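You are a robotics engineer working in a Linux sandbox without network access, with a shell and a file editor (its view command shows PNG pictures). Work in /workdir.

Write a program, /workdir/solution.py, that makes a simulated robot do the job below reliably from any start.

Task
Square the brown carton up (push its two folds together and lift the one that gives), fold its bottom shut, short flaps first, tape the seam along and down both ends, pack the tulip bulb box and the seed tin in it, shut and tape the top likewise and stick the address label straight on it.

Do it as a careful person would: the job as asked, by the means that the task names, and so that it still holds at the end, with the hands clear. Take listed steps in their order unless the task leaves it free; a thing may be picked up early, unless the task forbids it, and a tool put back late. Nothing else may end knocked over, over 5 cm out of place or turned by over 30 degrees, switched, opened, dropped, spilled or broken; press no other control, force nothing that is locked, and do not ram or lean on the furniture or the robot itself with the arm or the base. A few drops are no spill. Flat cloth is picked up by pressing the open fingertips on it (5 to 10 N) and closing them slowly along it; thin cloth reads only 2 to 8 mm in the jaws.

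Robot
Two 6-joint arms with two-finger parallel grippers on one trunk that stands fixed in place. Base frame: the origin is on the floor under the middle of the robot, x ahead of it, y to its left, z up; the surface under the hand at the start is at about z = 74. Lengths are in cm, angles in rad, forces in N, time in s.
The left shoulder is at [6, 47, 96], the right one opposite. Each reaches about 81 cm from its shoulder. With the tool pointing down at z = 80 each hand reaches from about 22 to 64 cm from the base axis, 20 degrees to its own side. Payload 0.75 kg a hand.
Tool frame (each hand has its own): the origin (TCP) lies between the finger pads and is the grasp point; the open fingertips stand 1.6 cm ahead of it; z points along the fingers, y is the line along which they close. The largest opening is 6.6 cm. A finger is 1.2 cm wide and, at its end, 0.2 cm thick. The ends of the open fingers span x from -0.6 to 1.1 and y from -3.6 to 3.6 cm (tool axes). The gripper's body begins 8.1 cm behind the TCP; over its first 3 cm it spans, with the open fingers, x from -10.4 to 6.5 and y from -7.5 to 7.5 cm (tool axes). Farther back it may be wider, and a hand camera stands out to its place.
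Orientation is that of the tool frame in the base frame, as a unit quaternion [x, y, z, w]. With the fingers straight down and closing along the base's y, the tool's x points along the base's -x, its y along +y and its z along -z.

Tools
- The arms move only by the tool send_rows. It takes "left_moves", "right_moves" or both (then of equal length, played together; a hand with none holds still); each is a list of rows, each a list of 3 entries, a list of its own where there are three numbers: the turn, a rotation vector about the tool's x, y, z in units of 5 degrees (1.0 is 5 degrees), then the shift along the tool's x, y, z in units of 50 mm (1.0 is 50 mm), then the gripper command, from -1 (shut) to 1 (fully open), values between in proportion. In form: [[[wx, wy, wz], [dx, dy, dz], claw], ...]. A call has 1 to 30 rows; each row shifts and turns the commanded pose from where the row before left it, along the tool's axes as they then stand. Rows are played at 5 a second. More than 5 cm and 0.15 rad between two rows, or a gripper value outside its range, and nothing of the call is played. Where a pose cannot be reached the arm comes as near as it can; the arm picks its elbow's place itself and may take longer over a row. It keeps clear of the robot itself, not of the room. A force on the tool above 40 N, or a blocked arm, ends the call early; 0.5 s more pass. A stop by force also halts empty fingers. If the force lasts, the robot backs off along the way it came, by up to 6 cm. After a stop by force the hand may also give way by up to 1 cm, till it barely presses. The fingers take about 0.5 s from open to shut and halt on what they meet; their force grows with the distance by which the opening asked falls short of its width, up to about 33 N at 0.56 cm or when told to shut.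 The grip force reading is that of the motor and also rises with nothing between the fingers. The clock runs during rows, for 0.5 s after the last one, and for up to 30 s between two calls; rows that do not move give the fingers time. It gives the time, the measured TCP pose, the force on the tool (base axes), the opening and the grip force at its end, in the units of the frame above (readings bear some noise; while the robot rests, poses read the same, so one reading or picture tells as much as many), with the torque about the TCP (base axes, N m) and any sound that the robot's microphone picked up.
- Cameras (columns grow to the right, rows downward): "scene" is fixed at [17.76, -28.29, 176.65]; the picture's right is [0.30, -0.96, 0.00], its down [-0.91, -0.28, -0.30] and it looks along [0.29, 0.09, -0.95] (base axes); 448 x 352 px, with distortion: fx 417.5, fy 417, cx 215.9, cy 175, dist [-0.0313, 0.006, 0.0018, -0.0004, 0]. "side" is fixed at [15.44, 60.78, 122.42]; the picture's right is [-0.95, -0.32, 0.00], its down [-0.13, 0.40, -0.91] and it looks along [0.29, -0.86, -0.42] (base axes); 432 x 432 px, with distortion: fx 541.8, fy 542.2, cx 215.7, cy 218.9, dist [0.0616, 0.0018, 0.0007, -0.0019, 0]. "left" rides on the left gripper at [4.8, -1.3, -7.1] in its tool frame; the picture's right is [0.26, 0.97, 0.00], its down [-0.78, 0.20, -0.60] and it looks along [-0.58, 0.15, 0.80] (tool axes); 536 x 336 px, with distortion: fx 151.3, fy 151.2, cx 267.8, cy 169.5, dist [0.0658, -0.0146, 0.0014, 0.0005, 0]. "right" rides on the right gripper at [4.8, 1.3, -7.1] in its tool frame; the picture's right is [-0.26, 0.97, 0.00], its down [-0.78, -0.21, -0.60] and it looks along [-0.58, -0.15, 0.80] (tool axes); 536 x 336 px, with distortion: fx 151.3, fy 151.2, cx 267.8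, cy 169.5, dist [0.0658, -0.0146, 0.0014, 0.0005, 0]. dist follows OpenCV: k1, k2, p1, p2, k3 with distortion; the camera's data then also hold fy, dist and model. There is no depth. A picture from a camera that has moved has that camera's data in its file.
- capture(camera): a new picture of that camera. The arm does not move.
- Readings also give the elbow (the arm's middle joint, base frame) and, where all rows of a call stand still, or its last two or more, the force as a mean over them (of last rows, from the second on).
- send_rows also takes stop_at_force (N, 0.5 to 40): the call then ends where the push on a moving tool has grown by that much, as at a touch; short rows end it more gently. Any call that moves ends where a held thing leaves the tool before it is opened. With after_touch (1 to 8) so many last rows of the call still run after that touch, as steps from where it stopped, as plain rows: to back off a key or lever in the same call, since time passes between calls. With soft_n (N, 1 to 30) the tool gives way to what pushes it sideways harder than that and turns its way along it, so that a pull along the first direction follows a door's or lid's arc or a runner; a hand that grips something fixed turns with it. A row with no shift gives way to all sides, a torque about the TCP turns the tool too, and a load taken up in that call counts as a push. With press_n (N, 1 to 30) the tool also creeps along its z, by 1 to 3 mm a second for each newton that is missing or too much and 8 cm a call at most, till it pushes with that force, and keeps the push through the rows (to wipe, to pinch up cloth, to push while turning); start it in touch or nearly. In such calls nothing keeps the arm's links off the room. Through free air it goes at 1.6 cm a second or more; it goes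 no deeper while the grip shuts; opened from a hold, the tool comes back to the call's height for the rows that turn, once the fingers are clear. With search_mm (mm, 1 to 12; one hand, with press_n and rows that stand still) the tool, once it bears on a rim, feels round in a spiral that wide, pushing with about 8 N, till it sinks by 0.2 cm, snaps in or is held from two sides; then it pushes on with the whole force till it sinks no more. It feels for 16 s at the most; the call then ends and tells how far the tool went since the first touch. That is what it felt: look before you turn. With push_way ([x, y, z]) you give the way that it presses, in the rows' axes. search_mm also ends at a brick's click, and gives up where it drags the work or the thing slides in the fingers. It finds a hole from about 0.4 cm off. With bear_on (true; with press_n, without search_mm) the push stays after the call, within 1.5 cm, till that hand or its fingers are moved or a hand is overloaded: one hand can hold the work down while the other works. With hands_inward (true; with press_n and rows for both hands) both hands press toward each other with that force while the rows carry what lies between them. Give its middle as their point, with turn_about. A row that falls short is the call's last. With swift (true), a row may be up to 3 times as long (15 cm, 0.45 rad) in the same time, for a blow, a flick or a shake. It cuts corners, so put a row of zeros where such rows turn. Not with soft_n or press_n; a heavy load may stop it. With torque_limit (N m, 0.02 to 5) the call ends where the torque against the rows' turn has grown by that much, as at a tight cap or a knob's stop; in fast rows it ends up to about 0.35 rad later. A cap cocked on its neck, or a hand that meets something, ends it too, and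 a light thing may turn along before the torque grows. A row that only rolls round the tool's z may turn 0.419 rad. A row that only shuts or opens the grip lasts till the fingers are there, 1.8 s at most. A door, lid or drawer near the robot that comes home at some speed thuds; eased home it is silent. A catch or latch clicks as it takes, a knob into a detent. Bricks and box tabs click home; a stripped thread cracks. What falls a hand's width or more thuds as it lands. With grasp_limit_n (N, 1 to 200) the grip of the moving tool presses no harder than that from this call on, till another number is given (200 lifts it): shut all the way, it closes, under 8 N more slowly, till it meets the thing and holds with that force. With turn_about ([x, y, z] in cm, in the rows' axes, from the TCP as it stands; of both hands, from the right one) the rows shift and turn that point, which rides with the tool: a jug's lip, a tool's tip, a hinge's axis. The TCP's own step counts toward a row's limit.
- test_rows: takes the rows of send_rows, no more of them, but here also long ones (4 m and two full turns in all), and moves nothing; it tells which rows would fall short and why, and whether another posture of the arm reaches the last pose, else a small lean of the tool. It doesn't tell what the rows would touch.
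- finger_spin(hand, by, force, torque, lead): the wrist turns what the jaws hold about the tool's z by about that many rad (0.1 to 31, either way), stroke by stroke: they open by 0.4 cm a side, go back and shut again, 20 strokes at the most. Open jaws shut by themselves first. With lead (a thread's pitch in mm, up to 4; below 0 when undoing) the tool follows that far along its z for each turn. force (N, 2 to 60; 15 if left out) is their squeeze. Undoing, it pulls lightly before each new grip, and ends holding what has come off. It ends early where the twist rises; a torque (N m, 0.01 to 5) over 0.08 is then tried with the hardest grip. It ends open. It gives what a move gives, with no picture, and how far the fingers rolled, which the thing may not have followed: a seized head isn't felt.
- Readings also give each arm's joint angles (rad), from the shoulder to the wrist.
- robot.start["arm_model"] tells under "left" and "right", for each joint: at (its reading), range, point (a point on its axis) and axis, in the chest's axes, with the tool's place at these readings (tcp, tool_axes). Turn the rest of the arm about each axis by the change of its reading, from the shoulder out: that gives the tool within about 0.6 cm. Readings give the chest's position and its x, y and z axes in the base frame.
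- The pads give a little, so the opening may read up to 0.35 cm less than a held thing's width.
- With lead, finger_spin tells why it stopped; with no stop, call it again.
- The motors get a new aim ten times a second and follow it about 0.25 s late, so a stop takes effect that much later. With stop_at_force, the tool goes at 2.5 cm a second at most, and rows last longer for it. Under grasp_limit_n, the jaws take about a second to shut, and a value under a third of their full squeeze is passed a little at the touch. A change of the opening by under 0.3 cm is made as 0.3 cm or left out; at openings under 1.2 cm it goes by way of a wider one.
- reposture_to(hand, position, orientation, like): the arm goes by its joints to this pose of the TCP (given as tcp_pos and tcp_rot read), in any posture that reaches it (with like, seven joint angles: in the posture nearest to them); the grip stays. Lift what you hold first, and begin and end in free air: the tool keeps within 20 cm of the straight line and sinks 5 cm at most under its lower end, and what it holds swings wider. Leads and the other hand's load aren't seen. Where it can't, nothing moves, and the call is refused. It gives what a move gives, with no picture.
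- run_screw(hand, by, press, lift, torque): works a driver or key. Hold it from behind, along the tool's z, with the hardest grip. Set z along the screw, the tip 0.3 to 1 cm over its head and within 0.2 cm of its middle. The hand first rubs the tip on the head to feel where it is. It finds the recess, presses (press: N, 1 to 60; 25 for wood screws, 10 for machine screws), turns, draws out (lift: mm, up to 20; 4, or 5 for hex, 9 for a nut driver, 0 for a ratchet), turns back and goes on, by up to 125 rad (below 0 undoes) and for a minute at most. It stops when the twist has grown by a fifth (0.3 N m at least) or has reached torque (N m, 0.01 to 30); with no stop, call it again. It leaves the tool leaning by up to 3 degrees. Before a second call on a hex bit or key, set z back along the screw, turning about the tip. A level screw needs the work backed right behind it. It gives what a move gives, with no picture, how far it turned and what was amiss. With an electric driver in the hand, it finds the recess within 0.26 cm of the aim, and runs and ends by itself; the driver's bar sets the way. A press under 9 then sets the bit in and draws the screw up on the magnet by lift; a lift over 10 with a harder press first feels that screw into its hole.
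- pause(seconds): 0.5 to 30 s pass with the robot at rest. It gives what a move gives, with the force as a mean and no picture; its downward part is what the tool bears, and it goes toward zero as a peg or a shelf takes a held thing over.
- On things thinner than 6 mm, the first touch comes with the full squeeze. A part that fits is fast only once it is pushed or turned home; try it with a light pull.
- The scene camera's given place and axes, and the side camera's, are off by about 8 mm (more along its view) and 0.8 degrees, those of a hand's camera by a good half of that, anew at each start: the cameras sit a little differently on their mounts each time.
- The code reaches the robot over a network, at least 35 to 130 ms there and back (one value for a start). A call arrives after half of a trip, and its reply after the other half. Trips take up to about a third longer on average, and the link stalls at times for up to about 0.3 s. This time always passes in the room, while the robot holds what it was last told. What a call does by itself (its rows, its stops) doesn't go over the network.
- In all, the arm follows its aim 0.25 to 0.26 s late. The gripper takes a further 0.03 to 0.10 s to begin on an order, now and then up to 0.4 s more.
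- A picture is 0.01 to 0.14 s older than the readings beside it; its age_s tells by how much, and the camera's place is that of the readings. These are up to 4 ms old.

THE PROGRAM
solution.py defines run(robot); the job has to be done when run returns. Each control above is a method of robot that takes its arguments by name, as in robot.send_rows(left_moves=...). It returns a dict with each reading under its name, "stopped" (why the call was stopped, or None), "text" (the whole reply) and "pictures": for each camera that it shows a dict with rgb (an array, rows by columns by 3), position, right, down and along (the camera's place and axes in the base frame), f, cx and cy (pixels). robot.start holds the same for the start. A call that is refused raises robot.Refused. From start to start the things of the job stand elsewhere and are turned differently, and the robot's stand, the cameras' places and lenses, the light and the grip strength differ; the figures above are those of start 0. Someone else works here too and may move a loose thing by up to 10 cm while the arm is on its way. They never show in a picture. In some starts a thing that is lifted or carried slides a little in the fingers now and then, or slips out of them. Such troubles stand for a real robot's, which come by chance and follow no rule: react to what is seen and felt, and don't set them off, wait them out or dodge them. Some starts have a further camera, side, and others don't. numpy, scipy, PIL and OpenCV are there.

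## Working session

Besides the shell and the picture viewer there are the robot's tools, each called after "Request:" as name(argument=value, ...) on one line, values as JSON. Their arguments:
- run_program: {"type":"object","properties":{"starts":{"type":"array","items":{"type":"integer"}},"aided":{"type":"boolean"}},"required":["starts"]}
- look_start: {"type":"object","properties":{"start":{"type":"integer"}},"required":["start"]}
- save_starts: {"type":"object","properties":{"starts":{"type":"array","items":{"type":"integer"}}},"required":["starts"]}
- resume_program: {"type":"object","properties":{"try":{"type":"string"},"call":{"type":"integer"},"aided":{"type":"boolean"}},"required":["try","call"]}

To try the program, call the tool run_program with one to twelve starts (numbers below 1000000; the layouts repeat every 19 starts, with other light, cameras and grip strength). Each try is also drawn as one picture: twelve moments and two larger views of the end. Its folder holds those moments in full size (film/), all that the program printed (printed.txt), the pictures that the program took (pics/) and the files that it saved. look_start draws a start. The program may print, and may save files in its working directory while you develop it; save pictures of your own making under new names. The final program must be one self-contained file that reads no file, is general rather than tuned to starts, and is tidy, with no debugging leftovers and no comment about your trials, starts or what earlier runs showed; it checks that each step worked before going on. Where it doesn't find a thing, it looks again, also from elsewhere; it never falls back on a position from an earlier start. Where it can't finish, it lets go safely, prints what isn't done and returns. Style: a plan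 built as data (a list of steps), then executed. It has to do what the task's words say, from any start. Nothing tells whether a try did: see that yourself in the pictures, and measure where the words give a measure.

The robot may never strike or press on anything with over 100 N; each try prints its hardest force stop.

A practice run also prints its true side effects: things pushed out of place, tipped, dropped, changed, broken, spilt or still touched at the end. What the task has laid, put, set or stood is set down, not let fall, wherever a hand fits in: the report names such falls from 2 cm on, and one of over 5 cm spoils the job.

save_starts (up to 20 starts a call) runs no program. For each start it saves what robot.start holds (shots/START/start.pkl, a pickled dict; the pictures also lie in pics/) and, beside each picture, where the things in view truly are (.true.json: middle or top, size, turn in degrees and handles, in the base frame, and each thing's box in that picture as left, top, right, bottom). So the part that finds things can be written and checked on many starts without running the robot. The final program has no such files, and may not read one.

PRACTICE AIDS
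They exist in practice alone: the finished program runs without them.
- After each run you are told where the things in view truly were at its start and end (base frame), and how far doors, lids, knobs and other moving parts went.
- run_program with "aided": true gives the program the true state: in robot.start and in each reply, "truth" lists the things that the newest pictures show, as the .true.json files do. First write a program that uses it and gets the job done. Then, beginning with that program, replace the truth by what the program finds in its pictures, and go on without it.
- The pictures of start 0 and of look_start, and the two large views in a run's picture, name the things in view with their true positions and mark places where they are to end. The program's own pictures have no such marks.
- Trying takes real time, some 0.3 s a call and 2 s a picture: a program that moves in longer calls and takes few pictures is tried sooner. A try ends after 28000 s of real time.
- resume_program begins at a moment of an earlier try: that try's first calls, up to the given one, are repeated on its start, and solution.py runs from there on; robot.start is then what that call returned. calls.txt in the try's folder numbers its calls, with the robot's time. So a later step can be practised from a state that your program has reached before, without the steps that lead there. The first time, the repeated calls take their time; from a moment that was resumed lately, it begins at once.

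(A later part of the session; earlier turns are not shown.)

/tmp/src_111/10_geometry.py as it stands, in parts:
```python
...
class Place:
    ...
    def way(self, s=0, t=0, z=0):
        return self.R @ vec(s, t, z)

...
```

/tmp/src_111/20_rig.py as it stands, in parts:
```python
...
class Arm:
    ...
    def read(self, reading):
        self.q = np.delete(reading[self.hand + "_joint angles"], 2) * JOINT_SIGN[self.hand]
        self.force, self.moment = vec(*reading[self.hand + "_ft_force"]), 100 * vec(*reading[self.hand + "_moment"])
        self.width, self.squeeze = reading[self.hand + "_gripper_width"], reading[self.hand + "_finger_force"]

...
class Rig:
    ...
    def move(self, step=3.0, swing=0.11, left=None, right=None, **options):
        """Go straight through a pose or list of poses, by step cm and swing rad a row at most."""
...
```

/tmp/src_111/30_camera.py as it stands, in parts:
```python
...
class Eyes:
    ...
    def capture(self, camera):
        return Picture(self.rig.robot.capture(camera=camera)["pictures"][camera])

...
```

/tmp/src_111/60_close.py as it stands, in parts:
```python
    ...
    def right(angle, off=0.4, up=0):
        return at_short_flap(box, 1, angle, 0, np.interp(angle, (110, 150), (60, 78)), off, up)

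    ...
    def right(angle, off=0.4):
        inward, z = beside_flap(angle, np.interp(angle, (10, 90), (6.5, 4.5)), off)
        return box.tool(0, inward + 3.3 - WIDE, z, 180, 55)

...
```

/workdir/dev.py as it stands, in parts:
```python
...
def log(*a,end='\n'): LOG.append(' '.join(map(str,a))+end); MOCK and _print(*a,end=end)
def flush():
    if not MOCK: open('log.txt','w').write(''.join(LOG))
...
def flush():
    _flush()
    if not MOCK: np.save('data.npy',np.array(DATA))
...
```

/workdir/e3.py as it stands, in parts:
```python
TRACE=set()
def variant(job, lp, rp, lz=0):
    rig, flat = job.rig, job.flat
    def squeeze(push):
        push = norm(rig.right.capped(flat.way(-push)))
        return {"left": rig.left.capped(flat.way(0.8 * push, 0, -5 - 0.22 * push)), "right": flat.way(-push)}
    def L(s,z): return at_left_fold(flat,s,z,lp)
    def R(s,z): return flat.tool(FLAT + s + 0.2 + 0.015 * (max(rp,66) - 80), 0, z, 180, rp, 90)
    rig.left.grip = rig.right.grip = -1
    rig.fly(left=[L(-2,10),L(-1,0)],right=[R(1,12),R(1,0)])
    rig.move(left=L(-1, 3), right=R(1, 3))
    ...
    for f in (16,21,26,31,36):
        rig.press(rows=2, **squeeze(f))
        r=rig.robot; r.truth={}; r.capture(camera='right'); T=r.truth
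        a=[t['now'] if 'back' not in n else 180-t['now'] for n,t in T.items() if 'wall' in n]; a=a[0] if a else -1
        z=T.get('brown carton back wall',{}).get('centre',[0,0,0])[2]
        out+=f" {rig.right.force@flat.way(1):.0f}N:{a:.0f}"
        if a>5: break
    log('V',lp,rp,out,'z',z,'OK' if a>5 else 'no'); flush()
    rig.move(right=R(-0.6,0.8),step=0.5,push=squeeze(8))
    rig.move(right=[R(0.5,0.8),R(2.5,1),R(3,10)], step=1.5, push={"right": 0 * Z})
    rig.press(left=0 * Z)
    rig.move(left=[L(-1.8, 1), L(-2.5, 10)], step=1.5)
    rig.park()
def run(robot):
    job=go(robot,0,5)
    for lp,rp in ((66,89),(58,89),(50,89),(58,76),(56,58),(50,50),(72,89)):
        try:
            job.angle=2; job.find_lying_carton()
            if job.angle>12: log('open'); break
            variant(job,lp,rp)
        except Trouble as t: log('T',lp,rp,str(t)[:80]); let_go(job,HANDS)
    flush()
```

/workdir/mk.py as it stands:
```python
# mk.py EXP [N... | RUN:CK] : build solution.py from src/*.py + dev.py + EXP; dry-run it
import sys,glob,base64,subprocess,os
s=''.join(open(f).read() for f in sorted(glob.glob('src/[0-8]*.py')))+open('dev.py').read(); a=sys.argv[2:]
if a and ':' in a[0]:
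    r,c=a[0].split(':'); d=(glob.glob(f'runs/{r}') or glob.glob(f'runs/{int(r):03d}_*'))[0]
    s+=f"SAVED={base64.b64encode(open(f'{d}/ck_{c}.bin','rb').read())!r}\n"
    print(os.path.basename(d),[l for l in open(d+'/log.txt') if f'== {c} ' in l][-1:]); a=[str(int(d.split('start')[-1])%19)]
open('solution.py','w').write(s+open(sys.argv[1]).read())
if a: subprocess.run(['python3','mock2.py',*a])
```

Request:
run_program(starts=[53,54,48,50,36,49], aided=true)

```text
start 53: the program ran to its end; ended at 477 s after 338 calls; force stops 1, the hardest at 47 N; side effects: none; picture: runs/112_start53/film.png
truly, at the start (base frame, cm): brown carton middle [41.8, -11.2, 74.2], turned -109.0 degrees; tulip bulb box middle [43.5, 11.7, 77.5], turned 92.0 degrees; brown carton inside top [37.6, -9.8, 81.8], turned -109.0 degrees; seed tin middle [30.1, 19.5, 77.7], turned -98.0 degrees; address label middle [59.4, 8.2, 81.5], turned -101.0 degrees; brown carton front bottom flap middle [33.4, -8.4, 74.2], turned to 0.0 degrees (shut 90.0, open 0.0); brown carton left bottom flap middle [34.8, -5.6, 74.8], turned to 0.0 degrees (shut 90.0, open 0.0); brown carton back bottom flap middle [28.6, -22.5, 75.1], turned to 0.0 degrees (shut 90.0, open 0.0); brown carton left wall middle [42.8, -8.4, 74.8], turned to 2.0 degrees (shut 90.0, open 0.0); brown carton back wall middle [37.0, -25.4, 75.1], turned to 178.0 degrees (shut 90.0, open 0.0); brown carton right bottom flap middle [27.9, -25.5, 74.4], turned to -0.0 degrees (shut 90.0, open 0.0); brown carton left top flap middle [50.8, -11.2, 74.8], turned to 0.0 degrees (shut 90.0, open 0.0); brown carton front top flap middle [50.2, -14.1, 74.2], turned to 0.0 degrees (shut 90.0, open 0.0); brown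 carton back top flap middle [45.4, -28.3, 75.1], turned to 0.0 degrees (shut 90.0, open 0.0); label feeder middle [61.9, 7.7, 77.7], turned -101.0 degrees; red tape gun middle [44.5, -49.0, 76.9], turned -6.0 degrees
truly, at the end (base frame, cm): brown carton middle [33.9, -12.8, 74.2], turned -76.0 degrees; tulip bulb box middle [52.2, 31.8, 77.5], turned 93.0 degrees; brown carton inside top [29.6, -13.9, 81.8], turned -76.0 degrees; seed tin middle [30.2, 30.0, 77.7], turned -98.0 degrees; address label middle [59.4, 8.2, 81.5], turned -101.0 degrees; brown carton right bottom flap middle [30.0, -32.3, 74.4], turned to 0.1 degrees (shut 90.0, open 0.0); red tape gun middle [46.1, -49.7, 76.9], turned -5.0 degrees
truly, parts that move: brown carton front bottom flap turns from 90 (shut) to 0 (open) degrees: 0 at the start, 0 to 0.4 on the way, 0.2 at the end; brown carton left bottom flap turns from 90 (shut) to 0 (open) degrees: 0 at the start, 0 to 0.3 on the way, 0 at the end; brown carton back bottom flap turns from 90 (shut) to 0 (open) degrees: 0 at the start, 0 to 0.3 on the way, 0.3 at the end; brown carton left wall turns from 90 (shut) to 0 (open) degrees: 2 at the start, 2 to 2.1 on the way, 2 at the end; brown carton back wall turns from 90 (shut) to 0 (open) degrees: 178 at the start, 177.9 to 178 on the way, 178 at the end; brown carton right bottom flap turns from 90 (shut) to 0 (open) degrees: -0 at the start, -0 to 0.2 on the way, 0.1 at the end; brown carton left top flap turns from 90 (shut) to 0 (open) degrees: 0 at the start, 0 to 0.3 on the way, 0.2 at the end; brown carton front top flap turns from 90 (shut) to 0 (open) degrees: 0 at the start, 0 to 0.4 on the way, 0.1 at the end

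start 54: the program ran to its end; ended at 485 s after 349 calls; force stops 0; side effects: none; picture: runs/112_start54/film.png
truly, at the start (base frame, cm): tulip bulb box middle [45.8, 0.5, 77.5], turned 90.0 degrees; brown carton inside top [40.5, -17.0, 81.8], turned -90.0 degrees; seed tin middle [51.2, 18.5, 77.7], turned 121.0 degrees; address label middle [59.0, 6.5, 81.5], turned -90.0 degrees; brown carton back bottom flap middle [36.1, -32.0, 75.1], turned to 0.0 degrees (shut 90.0, open 0.0); brown carton back wall middle [45.0, -32.0, 75.1], turned to 178.0 degrees (shut 90.0, open 0.0); brown carton right bottom flap middle [36.5, -35.0, 74.4], turned to -0.0 degrees (shut 90.0, open 0.0); brown carton front bottom flap middle [36.1, -17.0, 74.2], turned to 0.0 degrees (shut 90.0, open 0.0); brown carton left bottom flap middle [36.5, -14.0, 74.8], turned to 0.0 degrees (shut 90.0, open 0.0); brown carton right wall middle [45.0, -35.0, 74.4], turned to 2.0 degrees (shut 90.0, open 0.0); brown carton left wall middle [45.0, -14.0, 74.8], turned to 2.0 degrees (shut 90.0, open 0.0); brown carton back top flap middle [53.9, -32.0, 75.1], turned to 0.0 degrees (shut 90.0, open 0.0); brown carton right top flap middle [53.5, -35.0, 74.4], turned to -0.0 degrees (shut 90.0, open 0.0); brown carton front top flap middle [53.9, -17.0, 74.2], turned to 0.0 degrees (shut 90.0, open 0.0); brown carton left top flap middle [53.5, -14.0, 74.8], turned to 0.0 degrees (shut 90.0, open 0.0); label feeder middle [61.6, 6.5, 77.7], turned -90.0 degrees
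truly, at the end (base frame, cm): brown carton middle [41.7, -15.6, 74.2], turned -58.0 degrees; tulip bulb box middle [57.8, 26.1, 77.5], turned 131.0 degrees; brown carton inside top [37.9, -18.0, 81.8], turned -58.0 degrees; seed tin middle [51.2, 18.5, 77.7], turned 121.0 degrees; address label middle [59.0, 6.5, 81.5], turned -90.0 degrees
truly, parts that move: brown carton back bottom flap turns from 90 (shut) to 0 (open) degrees: 0 at the start, 0 to 0.2 on the way, 0.2 at the end; brown carton back wall turns from 90 (shut) to 0 (open) degrees: 178 at the start, 169.3 to 178 on the way, 178 at the end; brown carton right bottom flap turns from 90 (shut) to 0 (open) degrees: -0 at the start, -0.1 to 0.2 on the way, 0.1 at the end; brown carton front bottom flap turns from 90 (shut) to 0 (open) degrees: 0 at the start, 0 to 0.1 on the way, 0.1 at the end; brown carton left bottom flap turns from 90 (shut) to 0 (open) degrees: 0 at the start, 0 to 0.2 on the way, 0.2 at the end; brown carton right wall turns from 90 (shut) to 0 (open) degrees: 2 at the start, 2 to 10.8 on the way, 2 at the end; brown carton left wall turns from 90 (shut) to 0 (open) degrees: 2 at the start, 2 to 10.8 on the way, 2 at the end; brown carton back top flap turns from 90 (shut) to 0 (open) degrees: 0 at the start, 0 to 0.1 on the way, 0.1 at the end
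Trouble with 'stand the tulip bulb box out of the way': stopped in row 9 (left hand): the held thing left the tool; the commanded pose is now the measured one

start 48: the program ran to its end; ended at 526 s after 380 calls; force stops 0; side effects: none; picture: runs/112_start48/film.png
truly, at the start (base frame, cm): brown carton middle [30.9, -13.8, 74.2], turned -74.0 degrees; tulip bulb box middle [30.0, 10.5, 77.5], turned 23.0 degrees; brown carton inside top [26.6, -15.1, 81.8], turned -74.0 degrees; seed tin middle [35.3, 21.9, 77.7], turned -112.0 degrees; address label middle [49.9, 14.2, 81.5], turned -83.0 degrees; brown carton left wall middle [30.1, -10.9, 74.8], turned to 2.0 degrees (shut 90.0, open 0.0); label feeder middle [52.5, 14.5, 77.7], turned -83.0 degrees; brown carton left bottom flap middle [21.9, -13.3, 74.8], turned to 0.0 degrees (shut 90.0, open 0.0); brown carton front bottom flap middle [22.4, -16.3, 74.2], turned to 0.0 degrees (shut 90.0, open 0.0); brown carton left top flap middle [38.3, -8.6, 74.8], turned to 0.0 degrees (shut 90.0, open 0.0); brown carton back wall middle [35.0, -28.3, 75.1], turned to 178.0 degrees (shut 90.0, open 0.0); brown carton front top flap middle [39.5, -11.4, 74.2], turned to 0.0 degrees (shut 90.0, open 0.0); brown carton back bottom flap middle [26.5, -30.7, 75.1], turned to 0.0 degrees (shut 90.0, open 0.0); brown carton back top flap middle [43.6, -25.8, 75.1], turned to 0.0 degrees (shut 90.0, open 0.0); red tape gun middle [39.8, -49.7, 76.9], turned 9.0 degrees
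truly, at the end (base frame, cm): brown carton middle [34.2, -9.7, 74.2], turned -69.0 degrees; tulip bulb box middle [29.7, 31.7, 77.5], turned 23.0 degrees; brown carton inside top [30.0, -11.2, 81.8], turned -69.0 degrees; seed tin middle [44.2, 27.6, 77.7], turned -118.0 degrees; address label middle [49.9, 14.2, 81.5], turned -83.0 degrees; red tape gun middle [39.8, -51.8, 76.9], turned -10.0 degrees
truly, parts that move: brown carton left wall turns from 90 (shut) to 0 (open) degrees: 2 at the start, 2 to 10 on the way, 2 at the end; brown carton left bottom flap turns from 90 (shut) to 0 (open) degrees: 0 at the start, 0 to 0.1 on the way, 0.1 at the end; brown carton front bottom flap turns from 90 (shut) to 0 (open) degrees: 0 at the start, 0 to 0.3 on the way, 0.2 at the end; brown carton left top flap turns from 90 (shut) to 0 (open) degrees: 0 at the start, 0 to 0.1 on the way, 0.1 at the end; brown carton back wall turns from 90 (shut) to 0 (open) degrees: 178 at the start, 170 to 178 on the way, 178 at the end; brown carton front top flap turns from 90 (shut) to 0 (open) degrees: 0 at the start, 0 to 0.3 on the way, 0.2 at the end; brown carton back bottom flap turns from 90 (shut) to 0 (open) degrees: 0 at the start, 0 to 0.3 on the way, 0.3 at the end; brown carton back top flap turns from 90 (shut) to 0 (open) degrees: 0 at the start, 0 to 0.2 on the way, 0.2 at the end
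Trouble with 'stand the seed tin out of the way': stopped in row 5 (left hand): the held thing left the tool; the commanded pose is now the measured one

start 50: the program ran to its end; ended at 488 s after 352 calls; force stops 0; side effects: none; picture: runs/112_start50/film.png
truly, at the start (base frame, cm): brown carton middle [45.9, -5.9, 74.2], turned -100.0 degrees; tulip bulb box middle [26.7, 6.6, 77.5], turned -68.0 degrees; brown carton inside top [41.6, -5.1, 81.8], turned -100.0 degrees; seed tin middle [24.9, 21.4, 77.7], turned -17.0 degrees; address label middle [45.7, 14.2, 81.5], turned -67.0 degrees; label feeder middle [48.0, 15.3, 77.7], turned -67.0 degrees; brown carton front bottom flap middle [37.2, -4.4, 74.2], turned to 0.0 degrees (shut 90.0, open 0.0); brown carton left bottom flap middle [38.1, -1.5, 74.8], turned to 0.0 degrees (shut 90.0, open 0.0); brown carton back bottom flap middle [34.6, -19.2, 75.1], turned to 0.0 degrees (shut 90.0, open 0.0); brown carton right bottom flap middle [34.5, -22.2, 74.4], turned to -0.0 degrees (shut 90.0, open 0.0); brown carton left wall middle [46.5, -2.9, 74.8], turned to 2.0 degrees (shut 90.0, open 0.0); brown carton back wall middle [43.4, -20.7, 75.1], turned to 178.0 degrees (shut 90.0, open 0.0); brown carton right wall middle [42.9, -23.7, 74.4], turned to 2.0 degrees (shut 90.0, open 0.0); brown carton left top flap middle [54.8, -4.4, 74.8], turned to 0.0 degrees (shut 90.0, open 0.0); brown carton front top flap middle [54.7, -7.4, 74.2], turned to 0.0 degrees (shut 90.0, open 0.0); brown carton back top flap middle [52.1, -22.2, 75.1], turned to 0.0 degrees (shut 90.0, open 0.0)
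truly, at the end (base frame, cm): tulip bulb box middle [38.5, 29.6, 77.5], turned -8.0 degrees; brown carton inside top [27.8, -16.5, 81.8], turned -80.0 degrees; seed tin middle [24.7, 27.6, 77.7], turned -17.0 degrees; address label middle [45.7, 14.2, 81.5], turned -67.0 degrees; red tape gun middle [42.8, -58.4, 76.9], turned 19.0 degrees; brown carton right bottom flap middle [27.0, -34.9, 74.4], turned to 0.1 degrees (shut 90.0, open 0.0); brown carton back bottom flap middle [26.1, -32.0, 75.1], turned to 0.3 degrees (shut 90.0, open 0.0)
truly, parts that move: brown carton front bottom flap turns from 90 (shut) to 0 (open) degrees: 0 at the start, -1.4 to 0.8 on the way, 0.6 at the end; brown carton left bottom flap turns from 90 (shut) to 0 (open) degrees: 0 at the start, -0.9 to 1.5 on the way, -0.6 at the end; brown carton back bottom flap turns from 90 (shut) to 0 (open) degrees: 0 at the start, 0 to 2.1 on the way, 0.3 at the end; brown carton right bottom flap turns from 90 (shut) to 0 (open) degrees: -0 at the start, -1.6 to 0.4 on the way, 0.1 at the end; brown carton left wall turns from 90 (shut) to 0 (open) degrees: 2 at the start, 2 to 9.6 on the way, 2 at the end; brown carton back wall turns from 90 (shut) to 0 (open) degrees: 178 at the start, 170.4 to 178 on the way, 178 at the end; brown carton right wall turns from 90 (shut) to 0 (open) degrees: 2 at the start, 2 to 9.6 on the way, 2 at the end; brown carton left top flap turns from 90 (shut) to 0 (open) degrees: 0 at the start, -1.2 to 0 on the way, -0.7 at the end

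start 36: the program ran to its end; ended at 464 s after 325 calls; force stops 3, the hardest at 50 N; side effects: none; picture: runs/112_start36/film.png
truly, at the start (base frame, cm): brown carton middle [30.2, -12.2, 74.2], turned -66.0 degrees; tulip bulb box middle [31.0, 6.0, 77.5], turned 15.0 degrees; brown carton inside top [26.1, -14.0, 81.8], turned -66.0 degrees; seed tin middle [22.3, 15.3, 77.7], turned -105.0 degrees; address label middle [36.1, 19.0, 81.5], turned -54.0 degrees; label feeder middle [38.2, 20.5, 77.7], turned -54.0 degrees; brown carton back top flap middle [44.4, -22.3, 75.1], turned to 0.0 degrees (shut 90.0, open 0.0); brown carton back wall middle [36.2, -25.9, 75.1], turned to 178.0 degrees (shut 90.0, open 0.0); brown carton front top flap middle [38.3, -8.6, 74.2], turned to 0.0 degrees (shut 90.0, open 0.0); brown carton right top flap middle [45.2, -25.2, 74.4], turned to -0.0 degrees (shut 90.0, open 0.0); brown carton right wall middle [37.5, -28.7, 74.4], turned to 2.0 degrees (shut 90.0, open 0.0); brown carton left top flap middle [36.7, -6.0, 74.8], turned to 0.0 degrees (shut 90.0, open 0.0); brown carton left wall middle [28.9, -9.5, 74.8], turned to 2.0 degrees (shut 90.0, open 0.0); brown carton back bottom flap middle [28.1, -29.5, 75.1], turned to 0.0 degrees (shut 90.0, open 0.0); brown carton right bottom flap middle [29.7, -32.1, 74.4], turned to -0.0 degrees (shut 90.0, open 0.0); brown carton front bottom flap middle [22.0, -15.8, 74.2], turned to 0.0 degrees (shut 90.0, open 0.0)
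truly, at the end (base frame, cm): brown carton middle [43.1, -0.1, 74.2], turned -83.0 degrees; tulip bulb box middle [31.6, 33.7, 77.5], turned 15.0 degrees; brown carton inside top [38.6, -0.6, 81.8], turned -83.0 degrees; seed tin middle [24.2, 23.7, 77.7], turned -104.0 degrees; address label middle [35.3, 19.5, 81.5], turned -59.0 degrees; red tape gun middle [37.8, -53.2, 76.9], turned 11.0 degrees; label feeder middle [37.5, 20.8, 77.7], turned -59.0 degrees
truly, parts that move: brown carton back top flap turns from 90 (shut) to 0 (open) degrees: 0 at the start, -0.4 to 0.1 on the way, -0.2 at the end; brown carton back wall turns from 90 (shut) to 0 (open) degrees: 178 at the start, 174.3 to 178 on the way, 178 at the end; brown carton front top flap turns from 90 (shut) to 0 (open) degrees: 0 at the start, 0 to 0.8 on the way, 0.2 at the end; brown carton right top flap turns from 90 (shut) to 0 (open) degrees: -0 at the start, -0 to 0.8 on the way, 0.4 at the end; brown carton right wall turns from 90 (shut) to 0 (open) degrees: 2 at the start, 2 to 5.7 on the way, 2 at the end; brown carton left top flap turns from 90 (shut) to 0 (open) degrees: 0 at the start, -0.4 to 0.2 on the way, 0.2 at the end; brown carton left wall turns from 90 (shut) to 0 (open) degrees: 2 at the start, 2 to 5.7 on the way, 2 at the end; brown carton back bottom flap turns from 90 (shut) to 0 (open) degrees: 0 at the start, 0 to 0.3 on the way, 0.3 at the end
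Trouble with 'slide the flat carton to where there is room': the flat carton did not come along

start 49: the program ran to its end; ended at 522 s after 359 calls; force stops 0; side effects: none; picture: runs/112_start49/film.png
truly, at the start (base frame, cm): brown carton middle [35.0, -27.0, 74.2], turned -90.0 degrees; tulip bulb box middle [38.7, -7.2, 77.5], turned -97.0 degrees; brown carton inside top [30.5, -27.0, 81.8], turned -90.0 degrees; seed tin middle [28.4, -9.9, 77.7], turned 46.0 degrees; address label middle [49.0, -3.5, 81.5], turned -90.0 degrees; brown carton left bottom flap middle [26.5, -24.0, 74.8], turned to 0.0 degrees (shut 90.0, open 0.0); label feeder middle [51.6, -3.5, 77.7], turned -90.0 degrees; brown carton left wall middle [35.0, -24.0, 74.8], turned to 2.0 degrees (shut 90.0, open 0.0); brown carton front bottom flap middle [26.1, -27.0, 74.2], turned to 0.0 degrees (shut 90.0, open 0.0); brown carton left top flap middle [43.5, -24.0, 74.8], turned to 0.0 degrees (shut 90.0, open 0.0); brown carton back bottom flap middle [26.1, -42.0, 75.1], turned to 0.0 degrees (shut 90.0, open 0.0); brown carton back wall middle [35.0, -42.0, 75.1], turned to 178.0 degrees (shut 90.0, open 0.0); brown carton right bottom flap middle [26.5, -45.0, 74.4], turned to -0.0 degrees (shut 90.0, open 0.0); brown carton right wall middle [35.0, -45.0, 74.4], turned to 2.0 degrees (shut 90.0, open 0.0); brown carton front top flap middle [43.9, -27.0, 74.2], turned to 0.0 degrees (shut 90.0, open 0.0); brown carton back top flap middle [43.9, -42.0, 75.1], turned to 0.0 degrees (shut 90.0, open 0.0)
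truly, at the end (base frame, cm): brown carton middle [30.6, -16.9, 74.2], turned -77.0 degrees; tulip bulb box middle [51.8, 16.2, 77.5], turned -97.0 degrees; brown carton inside top [26.2, -17.9, 81.8], turned -77.0 degrees; seed tin middle [43.7, 20.2, 77.7], turned 47.0 degrees; address label middle [49.0, -3.5, 81.5], turned -90.0 degrees; red tape gun middle [38.9, -65.1, 76.9], turned 10.0 degrees; brown carton right bottom flap middle [26.5, -36.4, 74.4], turned to 0.2 degrees (shut 90.0, open 0.0); brown carton back bottom flap middle [25.4, -33.5, 75.1], turned to -0.2 degrees (shut 90.0, open 0.0)
truly, parts that move: brown carton left bottom flap turns from 90 (shut) to 0 (open) degrees: 0 at the start, -1.1 to 4.5 on the way, 0.3 at the end; brown carton left wall turns from 90 (shut) to 0 (open) degrees: 2 at the start, 2 to 9.9 on the way, 2 at the end; brown carton front bottom flap turns from 90 (shut) to 0 (open) degrees: 0 at the start, -4.2 to 0.6 on the way, 0.1 at the end; brown carton left top flap turns from 90 (shut) to 0 (open) degrees: 0 at the start, -1 to 0.2 on the way, -0.7 at the end; brown carton back bottom flap turns from 90 (shut) to 0 (open) degrees: 0 at the start, -0.3 to 0.2 on the way, -0.2 at the end; brown carton back wall turns from 90 (shut) to 0 (open) degrees: 178 at the start, 170.1 to 178 on the way, 178 at the end; brown carton right bottom flap turns from 90 (shut) to 0 (open) degrees: -0 at the start, -0.1 to 0.3 on the way, 0.2 at the end; brown carton right wall turns from 90 (shut) to 0 (open) degrees: 2 at the start, 2 to 9.9 on the way, 2 at the end
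```

```bash
cd /workdir && for d in runs/112_*; do echo $d; grep -E "^(V|T) |open$" $d/log.txt | cut -c1-100; done
```

```text
runs/112_start36
V 66 89  12N:2 17N:2 18N:2 18N:2 20N:2 z 77.0 no
V 58 89  13N:2 17N:2 19N:2 18N:2 19N:2 z 77.0 no
V 50 89  -1N:2 -1N:2 1N:2 -0N:2 0N:2 z 75.1 no
T 58 76 stopped in row 3 (left hand): the force on the tool passed its limit at 43 N (th
T 56 58 stopped in row 2 (left hand): the force on the tool passed its limit at 50 N (th
T 50 50 stopped in row 3 (left hand): the force on the tool passed its limit at 42 N (th
V 72 89  14N:2 18N:2 18N:2 20N:2 18N:2 z 76.9 no
runs/112_start48
V 66 89  12N:2 17N:2 19N:2 19N:2 19N:2 z 77.0 no
V 58 89  12N:2 17N:2 19N:2 18N:2 18N:2 z 77.0 no
V 50 89  12N:2 18N:2 19N:2 19N:2 18N:2 z 76.9 no
V 58 76  13N:2 18N:10 z 77.2 OK
V 56 58  0N:2 1N:2 1N:2 0N:2 0N:2 z 75.1 no
V 50 50  1N:2 0N:2 -1N:2 -0N:2 0N:2 z 75.1 no
V 72 89  12N:2 17N:2 16N:2 17N:2 17N:2 z 76.9 no
runs/112_start49
V 66 89  11N:2 17N:2 22N:2 23N:2 27N:2 z 76.6 no
V 58 89  10N:2 15N:2 19N:2 22N:2 26N:2 z 76.6 no
V 50 89  11N:2 16N:2 18N:2 21N:2 25N:10 z 77.2 OK
V 58 76  9N:2 13N:6 z 76.7 OK
V 56 58  12N:2 15N:2 18N:2 21N:2 26N:2 z 77.0 no
V 50 50  10N:2 15N:2 17N:2 21N:2 27N:2 z 76.9 no
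V 72 89  12N:2 14N:2 19N:2 26N:2 27N:2 z 76.6 no
runs/112_start50
V 66 89  12N:2 15N:2 18N:2 18N:2 22N:2 z 76.8 no
V 58 89  12N:2 15N:2 20N:2 24N:2 28N:2 z 76.7 no
V 50 89  11N:2 16N:2 18N:2 24N:2 28N:2 z 76.6 no
V 58 76  12N:3 14N:10 z 77.1 OK
V 56 58  9N:2 16N:2 19N:2 22N:2 25N:2 z 77.0 no
V 50 50  12N:2 16N:2 19N:2 23N:2 26N:2 z 76.9 no
T 72 89 stopped in row 2 (right hand): the arm was blocked; the commanded pose is now th
runs/112_start53
V 66 89  13N:2 18N:2 17N:2 21N:2 20N:2 z 76.9 no
V 58 89  13N:2 15N:2 19N:2 22N:2 23N:2 z 76.8 no
V 50 89  13N:2 16N:2 22N:2 24N:2 22N:2 z 77.1 no
V 58 76  11N:2 16N:2 20N:2 22N:2 22N:2 z 77.0 no
V 56 58  1N:2 0N:2 1N:2 0N:2 1N:2 z 75.1 no
T 50 50 stopped in row 5 (right hand): the force on the tool passed its limit at 47 N (t
V 72 89  13N:2 17N:2 21N:2 22N:2 22N:2 z 76.7 no
runs/112_start54
V 66 89  11N:2 16N:2 21N:2 24N:2 21N:2 z 76.8 no
V 58 89  12N:2 16N:2 19N:2 22N:11 z 77.4 OK
V 50 89  14N:2 14N:2 14N:2 14N:2 14N:2 z 76.5 no
V 58 76  14N:10 z 77.2 OK
V 56 58  3N:2 0N:2 2N:2 3N:2 1N:2 z 75.1 no
V 50 50  5N:2 2N:2 3N:2 -0N:2 1N:2 z 75.1 no
V 72 89  1N:2 2N:2 1N:2 0N:2 1N:2 z 75.1 no
```

```bash
cd /workdir && python3 - <<'E'
s=open('e3.py').read()
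a=s.index("    out=''"); b=s.index("    rig.move(right=R(-0.6,0.8)")
s=s[:a]+'''    out=''
    for k in np.linspace(0,1,7):
        lp,rp=l0+k*(l1-l0),r0+k*(r1-r0)
        rig.move(left=L(-0.3,left_z),right=R(-0.6,2.1),swing=0.02,hold=1,push=squeeze(f))
        r=rig.robot; r.truth={}; r.capture(camera='right'); T=r.truth
        a=[t['now'] if 'back' not in n else 180-t['now'] for n,t in T.items() if 'wall' in n]; a=a[0] if a else -1
        z=T.get('brown carton back wall',{}).get('centre',[0,0,0])[2]
        out+=f" {rig.right.force@flat.way(1):.0f}"
        if a>4: break
    log('V',(l0,l1),(r0,r1),f,out,'z',z,f'OK at {lp:.0f} {rp:.0f}' if a>4 else 'no'); flush()
'''+s[b:]
s=s.replace("def variant(job, lp, rp, lz=0):\n","def variant(job, l0,l1,r0,r1,f):\n    lp,rp=l0,r0\n")
s=s.replace("for lp,rp in ((66,89),(58,89),(50,89),(58,76),(56,58),(50,50),(72,89)):","for v in ((58,58,86,68,22),(66,66,86,68,22),(58,58,74,86,22),(62,80,78,78,22),(58,58,82,64,15)):").replace("variant(job,lp,rp)","variant(job,*v)").replace("log('T',lp,rp,","log('T',v,")
open('e3.py','w').write(s)
E
python3 mk.py e3.py 15 2>&1 | tail -12 | cut -c1-200
```

```text
15 calls 171 rows 1304 13s {'4. r gun': -0.0}
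```

Request:
run_program(starts=[53,54,36,20,56], aided=true)

```text
start 53: the program ran to its end; ended at 436 s after 307 calls; force stops 0; side effects: none; picture: runs/113_start53/film.png
truly, at the start (base frame, cm): brown carton middle [41.8, -11.2, 74.2], turned -109.0 degrees; tulip bulb box middle [43.5, 11.7, 77.5], turned 92.0 degrees; brown carton inside top [37.6, -9.8, 81.8], turned -109.0 degrees; seed tin middle [30.1, 19.5, 77.7], turned -98.0 degrees; address label middle [59.4, 8.2, 81.5], turned -101.0 degrees; brown carton front bottom flap middle [33.4, -8.4, 74.2], turned to 0.0 degrees (shut 90.0, open 0.0); brown carton left bottom flap middle [34.8, -5.6, 74.8], turned to 0.0 degrees (shut 90.0, open 0.0); brown carton back bottom flap middle [28.6, -22.5, 75.1], turned to 0.0 degrees (shut 90.0, open 0.0); brown carton left wall middle [42.8, -8.4, 74.8], turned to 2.0 degrees (shut 90.0, open 0.0); brown carton back wall middle [37.0, -25.4, 75.1], turned to 178.0 degrees (shut 90.0, open 0.0); brown carton right bottom flap middle [27.9, -25.5, 74.4], turned to -0.0 degrees (shut 90.0, open 0.0); brown carton left top flap middle [50.8, -11.2, 74.8], turned to 0.0 degrees (shut 90.0, open 0.0); brown carton front top flap middle [50.2, -14.1, 74.2], turned to 0.0 degrees (shut 90.0, open 0.0); brown carton back top flap middle [45.4, -28.3, 75.1], turned to 0.0 degrees (shut 90.0, open 0.0); label feeder middle [61.9, 7.7, 77.7], turned -101.0 degrees; red tape gun middle [44.5, -49.0, 76.9], turned -6.0 degrees
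truly, at the end (base frame, cm): brown carton middle [40.2, -8.5, 74.2], turned -71.0 degrees; tulip bulb box middle [52.3, 31.8, 77.5], turned 92.0 degrees; brown carton inside top [36.0, -9.9, 81.8], turned -71.0 degrees; seed tin middle [30.4, 29.4, 77.7], turned -98.0 degrees; address label middle [59.4, 8.2, 81.5], turned -101.0 degrees; red tape gun middle [44.5, -49.0, 76.9], turned -6.0 degrees
truly, parts that move: brown carton front bottom flap turns from 90 (shut) to 0 (open) degrees: 0 at the start, 0 to 1 on the way, 0.4 at the end; brown carton left bottom flap turns from 90 (shut) to 0 (open) degrees: 0 at the start, -0.5 to 0 on the way, -0.1 at the end; brown carton back bottom flap turns from 90 (shut) to 0 (open) degrees: 0 at the start, -0.1 to 0.2 on the way, 0.1 at the end; brown carton left wall turns from 90 (shut) to 0 (open) degrees: 2 at the start, 2 to 4.4 on the way, 2 at the end; brown carton back wall turns from 90 (shut) to 0 (open) degrees: 178 at the start, 175.6 to 178 on the way, 178 at the end; brown carton right bottom flap turns from 90 (shut) to 0 (open) degrees: -0 at the start, -0 to 0.5 on the way, 0.2 at the end; brown carton left top flap turns from 90 (shut) to 0 (open) degrees: 0 at the start, -0.3 to 0 on the way, -0.2 at the end; brown carton front top flap turns from 90 (shut) to 0 (open) degrees: 0 at the start, 0 to 0.4 on the way, 0.3 at the end

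start 54: the program ran to its end; ended at 409 s after 289 calls; force stops 1, the hardest at 40 N; side effects: none; picture: runs/113_start54/film.png
truly, at the start (base frame, cm): tulip bulb box middle [45.8, 0.5, 77.5], turned 90.0 degrees; brown carton inside top [40.5, -17.0, 81.8], turned -90.0 degrees; seed tin middle [51.2, 18.5, 77.7], turned 121.0 degrees; address label middle [59.0, 6.5, 81.5], turned -90.0 degrees; brown carton back bottom flap middle [36.1, -32.0, 75.1], turned to 0.0 degrees (shut 90.0, open 0.0); brown carton back wall middle [45.0, -32.0, 75.1], turned to 178.0 degrees (shut 90.0, open 0.0); brown carton right bottom flap middle [36.5, -35.0, 74.4], turned to -0.0 degrees (shut 90.0, open 0.0); brown carton front bottom flap middle [36.1, -17.0, 74.2], turned to 0.0 degrees (shut 90.0, open 0.0); brown carton left bottom flap middle [36.5, -14.0, 74.8], turned to 0.0 degrees (shut 90.0, open 0.0); brown carton right wall middle [45.0, -35.0, 74.4], turned to 2.0 degrees (shut 90.0, open 0.0); brown carton left wall middle [45.0, -14.0, 74.8], turned to 2.0 degrees (shut 90.0, open 0.0); brown carton back top flap middle [53.9, -32.0, 75.1], turned to 0.0 degrees (shut 90.0, open 0.0); brown carton right top flap middle [53.5, -35.0, 74.4], turned to -0.0 degrees (shut 90.0, open 0.0); brown carton front top flap middle [53.9, -17.0, 74.2], turned to 0.0 degrees (shut 90.0, open 0.0); brown carton left top flap middle [53.5, -14.0, 74.8], turned to 0.0 degrees (shut 90.0, open 0.0); label feeder middle [61.6, 6.5, 77.7], turned -90.0 degrees
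truly, at the end (base frame, cm): brown carton middle [34.8, -18.3, 74.2], turned -77.0 degrees; tulip bulb box middle [57.8, 26.2, 77.5], turned 120.0 degrees; brown carton inside top [30.4, -19.3, 81.8], turned -77.0 degrees; seed tin middle [51.2, 18.5, 77.7], turned 121.0 degrees; address label middle [59.0, 6.5, 81.5], turned -90.0 degrees; brown carton right bottom flap middle [30.6, -37.8, 74.4], turned to 0.1 degrees (shut 90.0, open 0.0); brown carton back bottom flap middle [29.6, -34.9, 75.1], turned to 0.2 degrees (shut 90.0, open 0.0)
truly, parts that move: brown carton back bottom flap turns from 90 (shut) to 0 (open) degrees: 0 at the start, 0 to 0.3 on the way, 0.2 at the end; brown carton back wall turns from 90 (shut) to 0 (open) degrees: 178 at the start, 170.5 to 178 on the way, 178 at the end; brown carton right bottom flap turns from 90 (shut) to 0 (open) degrees: -0 at the start, -0.1 to 0.1 on the way, 0.1 at the end; brown carton front bottom flap turns from 90 (shut) to 0 (open) degrees: 0 at the start, 0 to 0.3 on the way, 0.2 at the end; brown carton left bottom flap turns from 90 (shut) to 0 (open) degrees: 0 at the start, -0.5 to 0 on the way, -0.4 at the end; brown carton right wall turns from 90 (shut) to 0 (open) degrees: 2 at the start, 2 to 9.5 on the way, 2 at the end; brown carton left wall turns from 90 (shut) to 0 (open) degrees: 2 at the start, 2 to 9.5 on the way, 2 at the end; brown carton back top flap turns from 90 (shut) to 0 (open) degrees: 0 at the start, 0 to 0.2 on the way, 0.2 at the end
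Trouble with 'stand the tulip bulb box out of the way': stopped in row 5 (left hand): the held thing left the tool; the commanded pose is now the measured one

start 36: the program ran to its end; ended at 464 s after 323 calls; force stops 2, the hardest at 46 N; side effects: none; picture: runs/113_start36/film.png
truly, at the start (base frame, cm): brown carton middle [30.2, -12.2, 74.2], turned -66.0 degrees; tulip bulb box middle [31.0, 6.0, 77.5], turned 15.0 degrees; brown carton inside top [26.1, -14.0, 81.8], turned -66.0 degrees; seed tin middle [22.3, 15.3, 77.7], turned -105.0 degrees; address label middle [36.1, 19.0, 81.5], turned -54.0 degrees; label feeder middle [38.2, 20.5, 77.7], turned -54.0 degrees; brown carton back top flap middle [44.4, -22.3, 75.1], turned to 0.0 degrees (shut 90.0, open 0.0); brown carton back wall middle [36.2, -25.9, 75.1], turned to 178.0 degrees (shut 90.0, open 0.0); brown carton front top flap middle [38.3, -8.6, 74.2], turned to 0.0 degrees (shut 90.0, open 0.0); brown carton right top flap middle [45.2, -25.2, 74.4], turned to -0.0 degrees (shut 90.0, open 0.0); brown carton right wall middle [37.5, -28.7, 74.4], turned to 2.0 degrees (shut 90.0, open 0.0); brown carton left top flap middle [36.7, -6.0, 74.8], turned to 0.0 degrees (shut 90.0, open 0.0); brown carton left wall middle [28.9, -9.5, 74.8], turned to 2.0 degrees (shut 90.0, open 0.0); brown carton back bottom flap middle [28.1, -29.5, 75.1], turned to 0.0 degrees (shut 90.0, open 0.0); brown carton right bottom flap middle [29.7, -32.1, 74.4], turned to -0.0 degrees (shut 90.0, open 0.0); brown carton front bottom flap middle [22.0, -15.8, 74.2], turned to 0.0 degrees (shut 90.0, open 0.0)
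truly, at the end (base frame, cm): brown carton middle [42.7, -4.0, 74.2], turned -88.0 degrees; tulip bulb box middle [31.7, 33.7, 77.5], turned 15.0 degrees; brown carton inside top [38.2, -4.1, 81.8], turned -88.0 degrees; seed tin middle [23.9, 24.1, 77.7], turned -104.0 degrees; address label middle [36.1, 19.0, 81.5], turned -54.0 degrees; red tape gun middle [37.8, -53.2, 76.9], turned 11.0 degrees; label feeder middle [38.2, 20.5, 77.7], turned -54.0 degrees
truly, parts that move: brown carton back top flap turns from 90 (shut) to 0 (open) degrees: 0 at the start, -0.4 to 0 on the way, -0 at the end; brown carton back wall turns from 90 (shut) to 0 (open) degrees: 178 at the start, 169.5 to 178 on the way, 178 at the end; brown carton front top flap turns from 90 (shut) to 0 (open) degrees: 0 at the start, 0 to 0.9 on the way, 0.2 at the end; brown carton right top flap turns from 90 (shut) to 0 (open) degrees: -0 at the start, -0 to 0.7 on the way, 0.3 at the end; brown carton right wall turns from 90 (shut) to 0 (open) degrees: 2 at the start, 2 to 10.5 on the way, 2 at the end; brown carton left top flap turns from 90 (shut) to 0 (open) degrees: 0 at the start, -0.4 to 0.2 on the way, 0.2 at the end; brown carton left wall turns from 90 (shut) to 0 (open) degrees: 2 at the start, 2 to 10.5 on the way, 2 at the end; brown carton back bottom flap turns from 90 (shut) to 0 (open) degrees: 0 at the start, -0.1 to 0.2 on the way, -0.1 at the end
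Trouble with 'slide the flat carton to where there is room': the flat carton did not come along
Trouble with 'slide the flat carton to where there is room': the flat carton did not come along

start 20: the program ran to its end; ended at 425 s after 282 calls; force stops 0; side effects: none; picture: runs/113_start20/film.png
truly, at the start (base frame, cm): brown carton middle [45.0, -22.0, 74.2], turned -90.0 degrees; tulip bulb box middle [40.5, -3.3, 77.5], turned -2.0 degrees; brown carton inside top [40.5, -22.0, 81.8], turned -90.0 degrees; seed tin middle [47.4, 8.4, 77.7], turned -31.0 degrees; address label middle [59.0, 1.5, 81.5], turned -90.0 degrees; brown carton left bottom flap middle [36.5, -19.0, 74.8], turned to 0.0 degrees (shut 90.0, open 0.0); brown carton front bottom flap middle [36.1, -22.0, 74.2], turned to 0.0 degrees (shut 90.0, open 0.0); brown carton left wall middle [45.0, -19.0, 74.8], turned to 2.0 degrees (shut 90.0, open 0.0); brown carton back bottom flap middle [36.1, -37.0, 75.1], turned to 0.0 degrees (shut 90.0, open 0.0); label feeder middle [61.6, 1.5, 77.7], turned -90.0 degrees; brown carton back wall middle [45.0, -37.0, 75.1], turned to 178.0 degrees (shut 90.0, open 0.0); brown carton right bottom flap middle [36.5, -40.0, 74.4], turned to -0.0 degrees (shut 90.0, open 0.0); brown carton left top flap middle [53.5, -19.0, 74.8], turned to 0.0 degrees (shut 90.0, open 0.0); brown carton front top flap middle [53.9, -22.0, 74.2], turned to 0.0 degrees (shut 90.0, open 0.0); brown carton right wall middle [45.0, -40.0, 74.4], turned to 2.0 degrees (shut 90.0, open 0.0); brown carton back top flap middle [53.9, -37.0, 75.1], turned to 0.0 degrees (shut 90.0, open 0.0)
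truly, at the end (base frame, cm): tulip bulb box middle [45.3, 24.3, 77.5], turned -2.0 degrees; brown carton inside top [26.2, -21.8, 81.9], turned -74.0 degrees; seed tin middle [50.1, 13.4, 77.7], turned -30.0 degrees; address label middle [59.0, 1.5, 81.5], turned -90.0 degrees; brown carton right bottom flap middle [27.2, -40.2, 74.4], turned to -0.1 degrees (shut 90.0, open 0.0); brown carton back bottom flap middle [26.0, -37.4, 75.1], turned to 0.1 degrees (shut 90.0, open 0.0); brown carton right wall middle [35.4, -37.9, 74.4], turned to 2.0 degrees (shut 90.0, open 0.0); brown carton back wall middle [34.6, -35.0, 75.1], turned to 178.0 degrees (shut 90.0, open 0.0)
truly, parts that move: brown carton left bottom flap turns from 90 (shut) to 0 (open) degrees: 0 at the start, 0 to 0.1 on the way, 0.1 at the end; brown carton front bottom flap turns from 90 (shut) to 0 (open) degrees: 0 at the start, 0 to 0 on the way, -0 at the end; brown carton left wall turns from 90 (shut) to 0 (open) degrees: 2 at the start, 2 to 10 on the way, 2 at the end; brown carton back bottom flap turns from 90 (shut) to 0 (open) degrees: 0 at the start, 0 to 0.1 on the way, 0.1 at the end; brown carton back wall turns from 90 (shut) to 0 (open) degrees: 178 at the start, 170 to 178 on the way, 178 at the end; brown carton right bottom flap turns from 90 (shut) to 0 (open) degrees: -0 at the start, -0.1 to -0 on the way, -0.1 at the end; brown carton left top flap turns from 90 (shut) to 0 (open) degrees: 0 at the start, 0 to 0.1 on the way, 0.1 at the end; brown carton front top flap turns from 90 (shut) to 0 (open) degrees: 0 at the start, 0 to 0.1 on the way, 0 at the end

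start 56: the program ran to its end; ended at 397 s after 286 calls; force stops 0; side effects: none; picture: runs/113_start56/film.png
truly, at the start (base frame, cm): brown carton middle [45.6, -13.8, 74.2], turned -91.0 degrees; tulip bulb box middle [32.2, 11.3, 77.5], turned 59.0 degrees; brown carton inside top [41.2, -13.7, 81.8], turned -91.0 degrees; seed tin middle [40.0, 24.0, 77.7], turned -132.0 degrees; address label middle [56.7, 6.3, 81.5], turned -70.0 degrees; brown carton left bottom flap middle [37.2, -10.6, 74.8], turned to 0.0 degrees (shut 90.0, open 0.0); brown carton front bottom flap middle [36.7, -13.6, 74.2], turned to 0.0 degrees (shut 90.0, open 0.0); brown carton left wall middle [45.7, -10.8, 74.8], turned to 2.0 degrees (shut 90.0, open 0.0); brown carton back bottom flap middle [36.4, -28.6, 75.1], turned to 0.0 degrees (shut 90.0, open 0.0); brown carton right bottom flap middle [36.8, -31.6, 74.4], turned to -0.0 degrees (shut 90.0, open 0.0); brown carton back wall middle [45.3, -28.8, 75.1], turned to 178.0 degrees (shut 90.0, open 0.0); brown carton left top flap middle [54.2, -11.0, 74.8], turned to 0.0 degrees (shut 90.0, open 0.0); brown carton front top flap middle [54.5, -14.0, 74.2], turned to 0.0 degrees (shut 90.0, open 0.0); brown carton back top flap middle [54.2, -29.0, 75.1], turned to 0.0 degrees (shut 90.0, open 0.0); label feeder middle [59.2, 7.2, 77.7], turned -70.0 degrees
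truly, at the end (base frame, cm): brown carton middle [32.0, -12.4, 74.2], turned -77.0 degrees; tulip bulb box middle [53.1, 24.0, 77.5], turned 59.0 degrees; brown carton inside top [27.7, -13.4, 81.8], turned -77.0 degrees; seed tin middle [40.0, 24.0, 77.7], turned -132.0 degrees; address label middle [56.7, 6.3, 81.5], turned -70.0 degrees; brown carton right bottom flap middle [27.7, -31.8, 74.4], turned to 0.1 degrees (shut 90.0, open 0.0)
truly, parts that move: brown carton left bottom flap turns from 90 (shut) to 0 (open) degrees: 0 at the start, 0 to 0.2 on the way, 0.1 at the end; brown carton front bottom flap turns from 90 (shut) to 0 (open) degrees: 0 at the start, 0 to 0.3 on the way, 0.2 at the end; brown carton left wall turns from 90 (shut) to 0 (open) degrees: 2 at the start, 2 to 2 on the way, 2 at the end; brown carton back bottom flap turns from 90 (shut) to 0 (open) degrees: 0 at the start, 0 to 0.3 on the way, 0.3 at the end; brown carton right bottom flap turns from 90 (shut) to 0 (open) degrees: -0 at the start, -0.1 to 0.2 on the way, 0.1 at the end; brown carton back wall turns from 90 (shut) to 0 (open) degrees: 178 at the start, 178 to 178 on the way, 178 at the end; brown carton left top flap turns from 90 (shut) to 0 (open) degrees: 0 at the start, -0.1 to 0.3 on the way, 0.2 at the end; brown carton front top flap turns from 90 (shut) to 0 (open) degrees: 0 at the start, 0 to 0.5 on the way, 0.2 at the end
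```

```bash
cd /workdir && for d in runs/113_*; do echo $d; grep -E "^(V|T) |open$" $d/log.txt | cut -c1-100; done
```

```text
runs/113_start20
V (58, 58) (86, 68) 22  16 z 77.2 OK at 58 86
V (66, 66) (86, 68) 22  16 17 16 16 16 16 16 z 76.5 no
V (58, 58) (74, 86) 22  17 17 16 z 76.9 OK at 58 78
V (62, 80) (78, 78) 22  14 z 76.8 OK at 62 78
V (58, 58) (82, 64) 15  12 9 10 9 9 9 8 z 76.4 no
runs/113_start36
V (58, 58) (86, 68) 22  18 18 18 20 19 19 20 z 76.7 no
V (66, 66) (86, 68) 22  19 18 18 z 77.3 OK at 66 80
V (58, 58) (74, 86) 22  16 17 18 18 17 18 18 z 76.9 no
V (62, 80) (78, 78) 22  -0 0 -0 -1 -1 1 -0 z 75.1 no
T (58, 58, 82, 64, 15) stopped in row 2 (left hand): the force on the tool passed its limit at 46 N 
runs/113_start53
V (58, 58) (86, 68) 22  17 9 8 10 z 76.8 OK at 58 77
V (66, 66) (86, 68) 22  14 15 14 17 16 16 17 z 76.8 no
V (58, 58) (74, 86) 22  15 13 15 14 15 14 14 z 76.9 no
V (62, 80) (78, 78) 22  14 14 15 15 16 15 15 z 76.6 no
V (58, 58) (82, 64) 15  15 14 13 15 12 13 14 z 77.0 no
runs/113_start54
T (58, 58, 86, 68, 22) stopped in row 4 (left hand): the force on the tool passed its limit at 40 N 
V (66, 66) (86, 68) 22  17 18 17 18 18 17 17 z 76.8 no
V (58, 58) (74, 86) 22  16 17 17 16 17 17 16 z 76.7 no
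V (62, 80) (78, 78) 22  16 z 77.1 OK at 62 78
V (58, 58) (82, 64) 15  10 9 9 9 10 9 10 z 76.4 no
runs/113_start56
V (58, 58) (86, 68) 22  16 17 16 18 19 18 18 z 76.6 no
V (66, 66) (86, 68) 22  16 15 16 16 17 19 18 z 76.9 no
V (58, 58) (74, 86) 22  17 17 17 17 17 18 17 z 76.8 no
V (62, 80) (78, 78) 22  18 15 17 16 17 18 17 z 76.8 no
V (58, 58) (82, 64) 15  13 11 11 12 12 11 12 z 76.7 no
```

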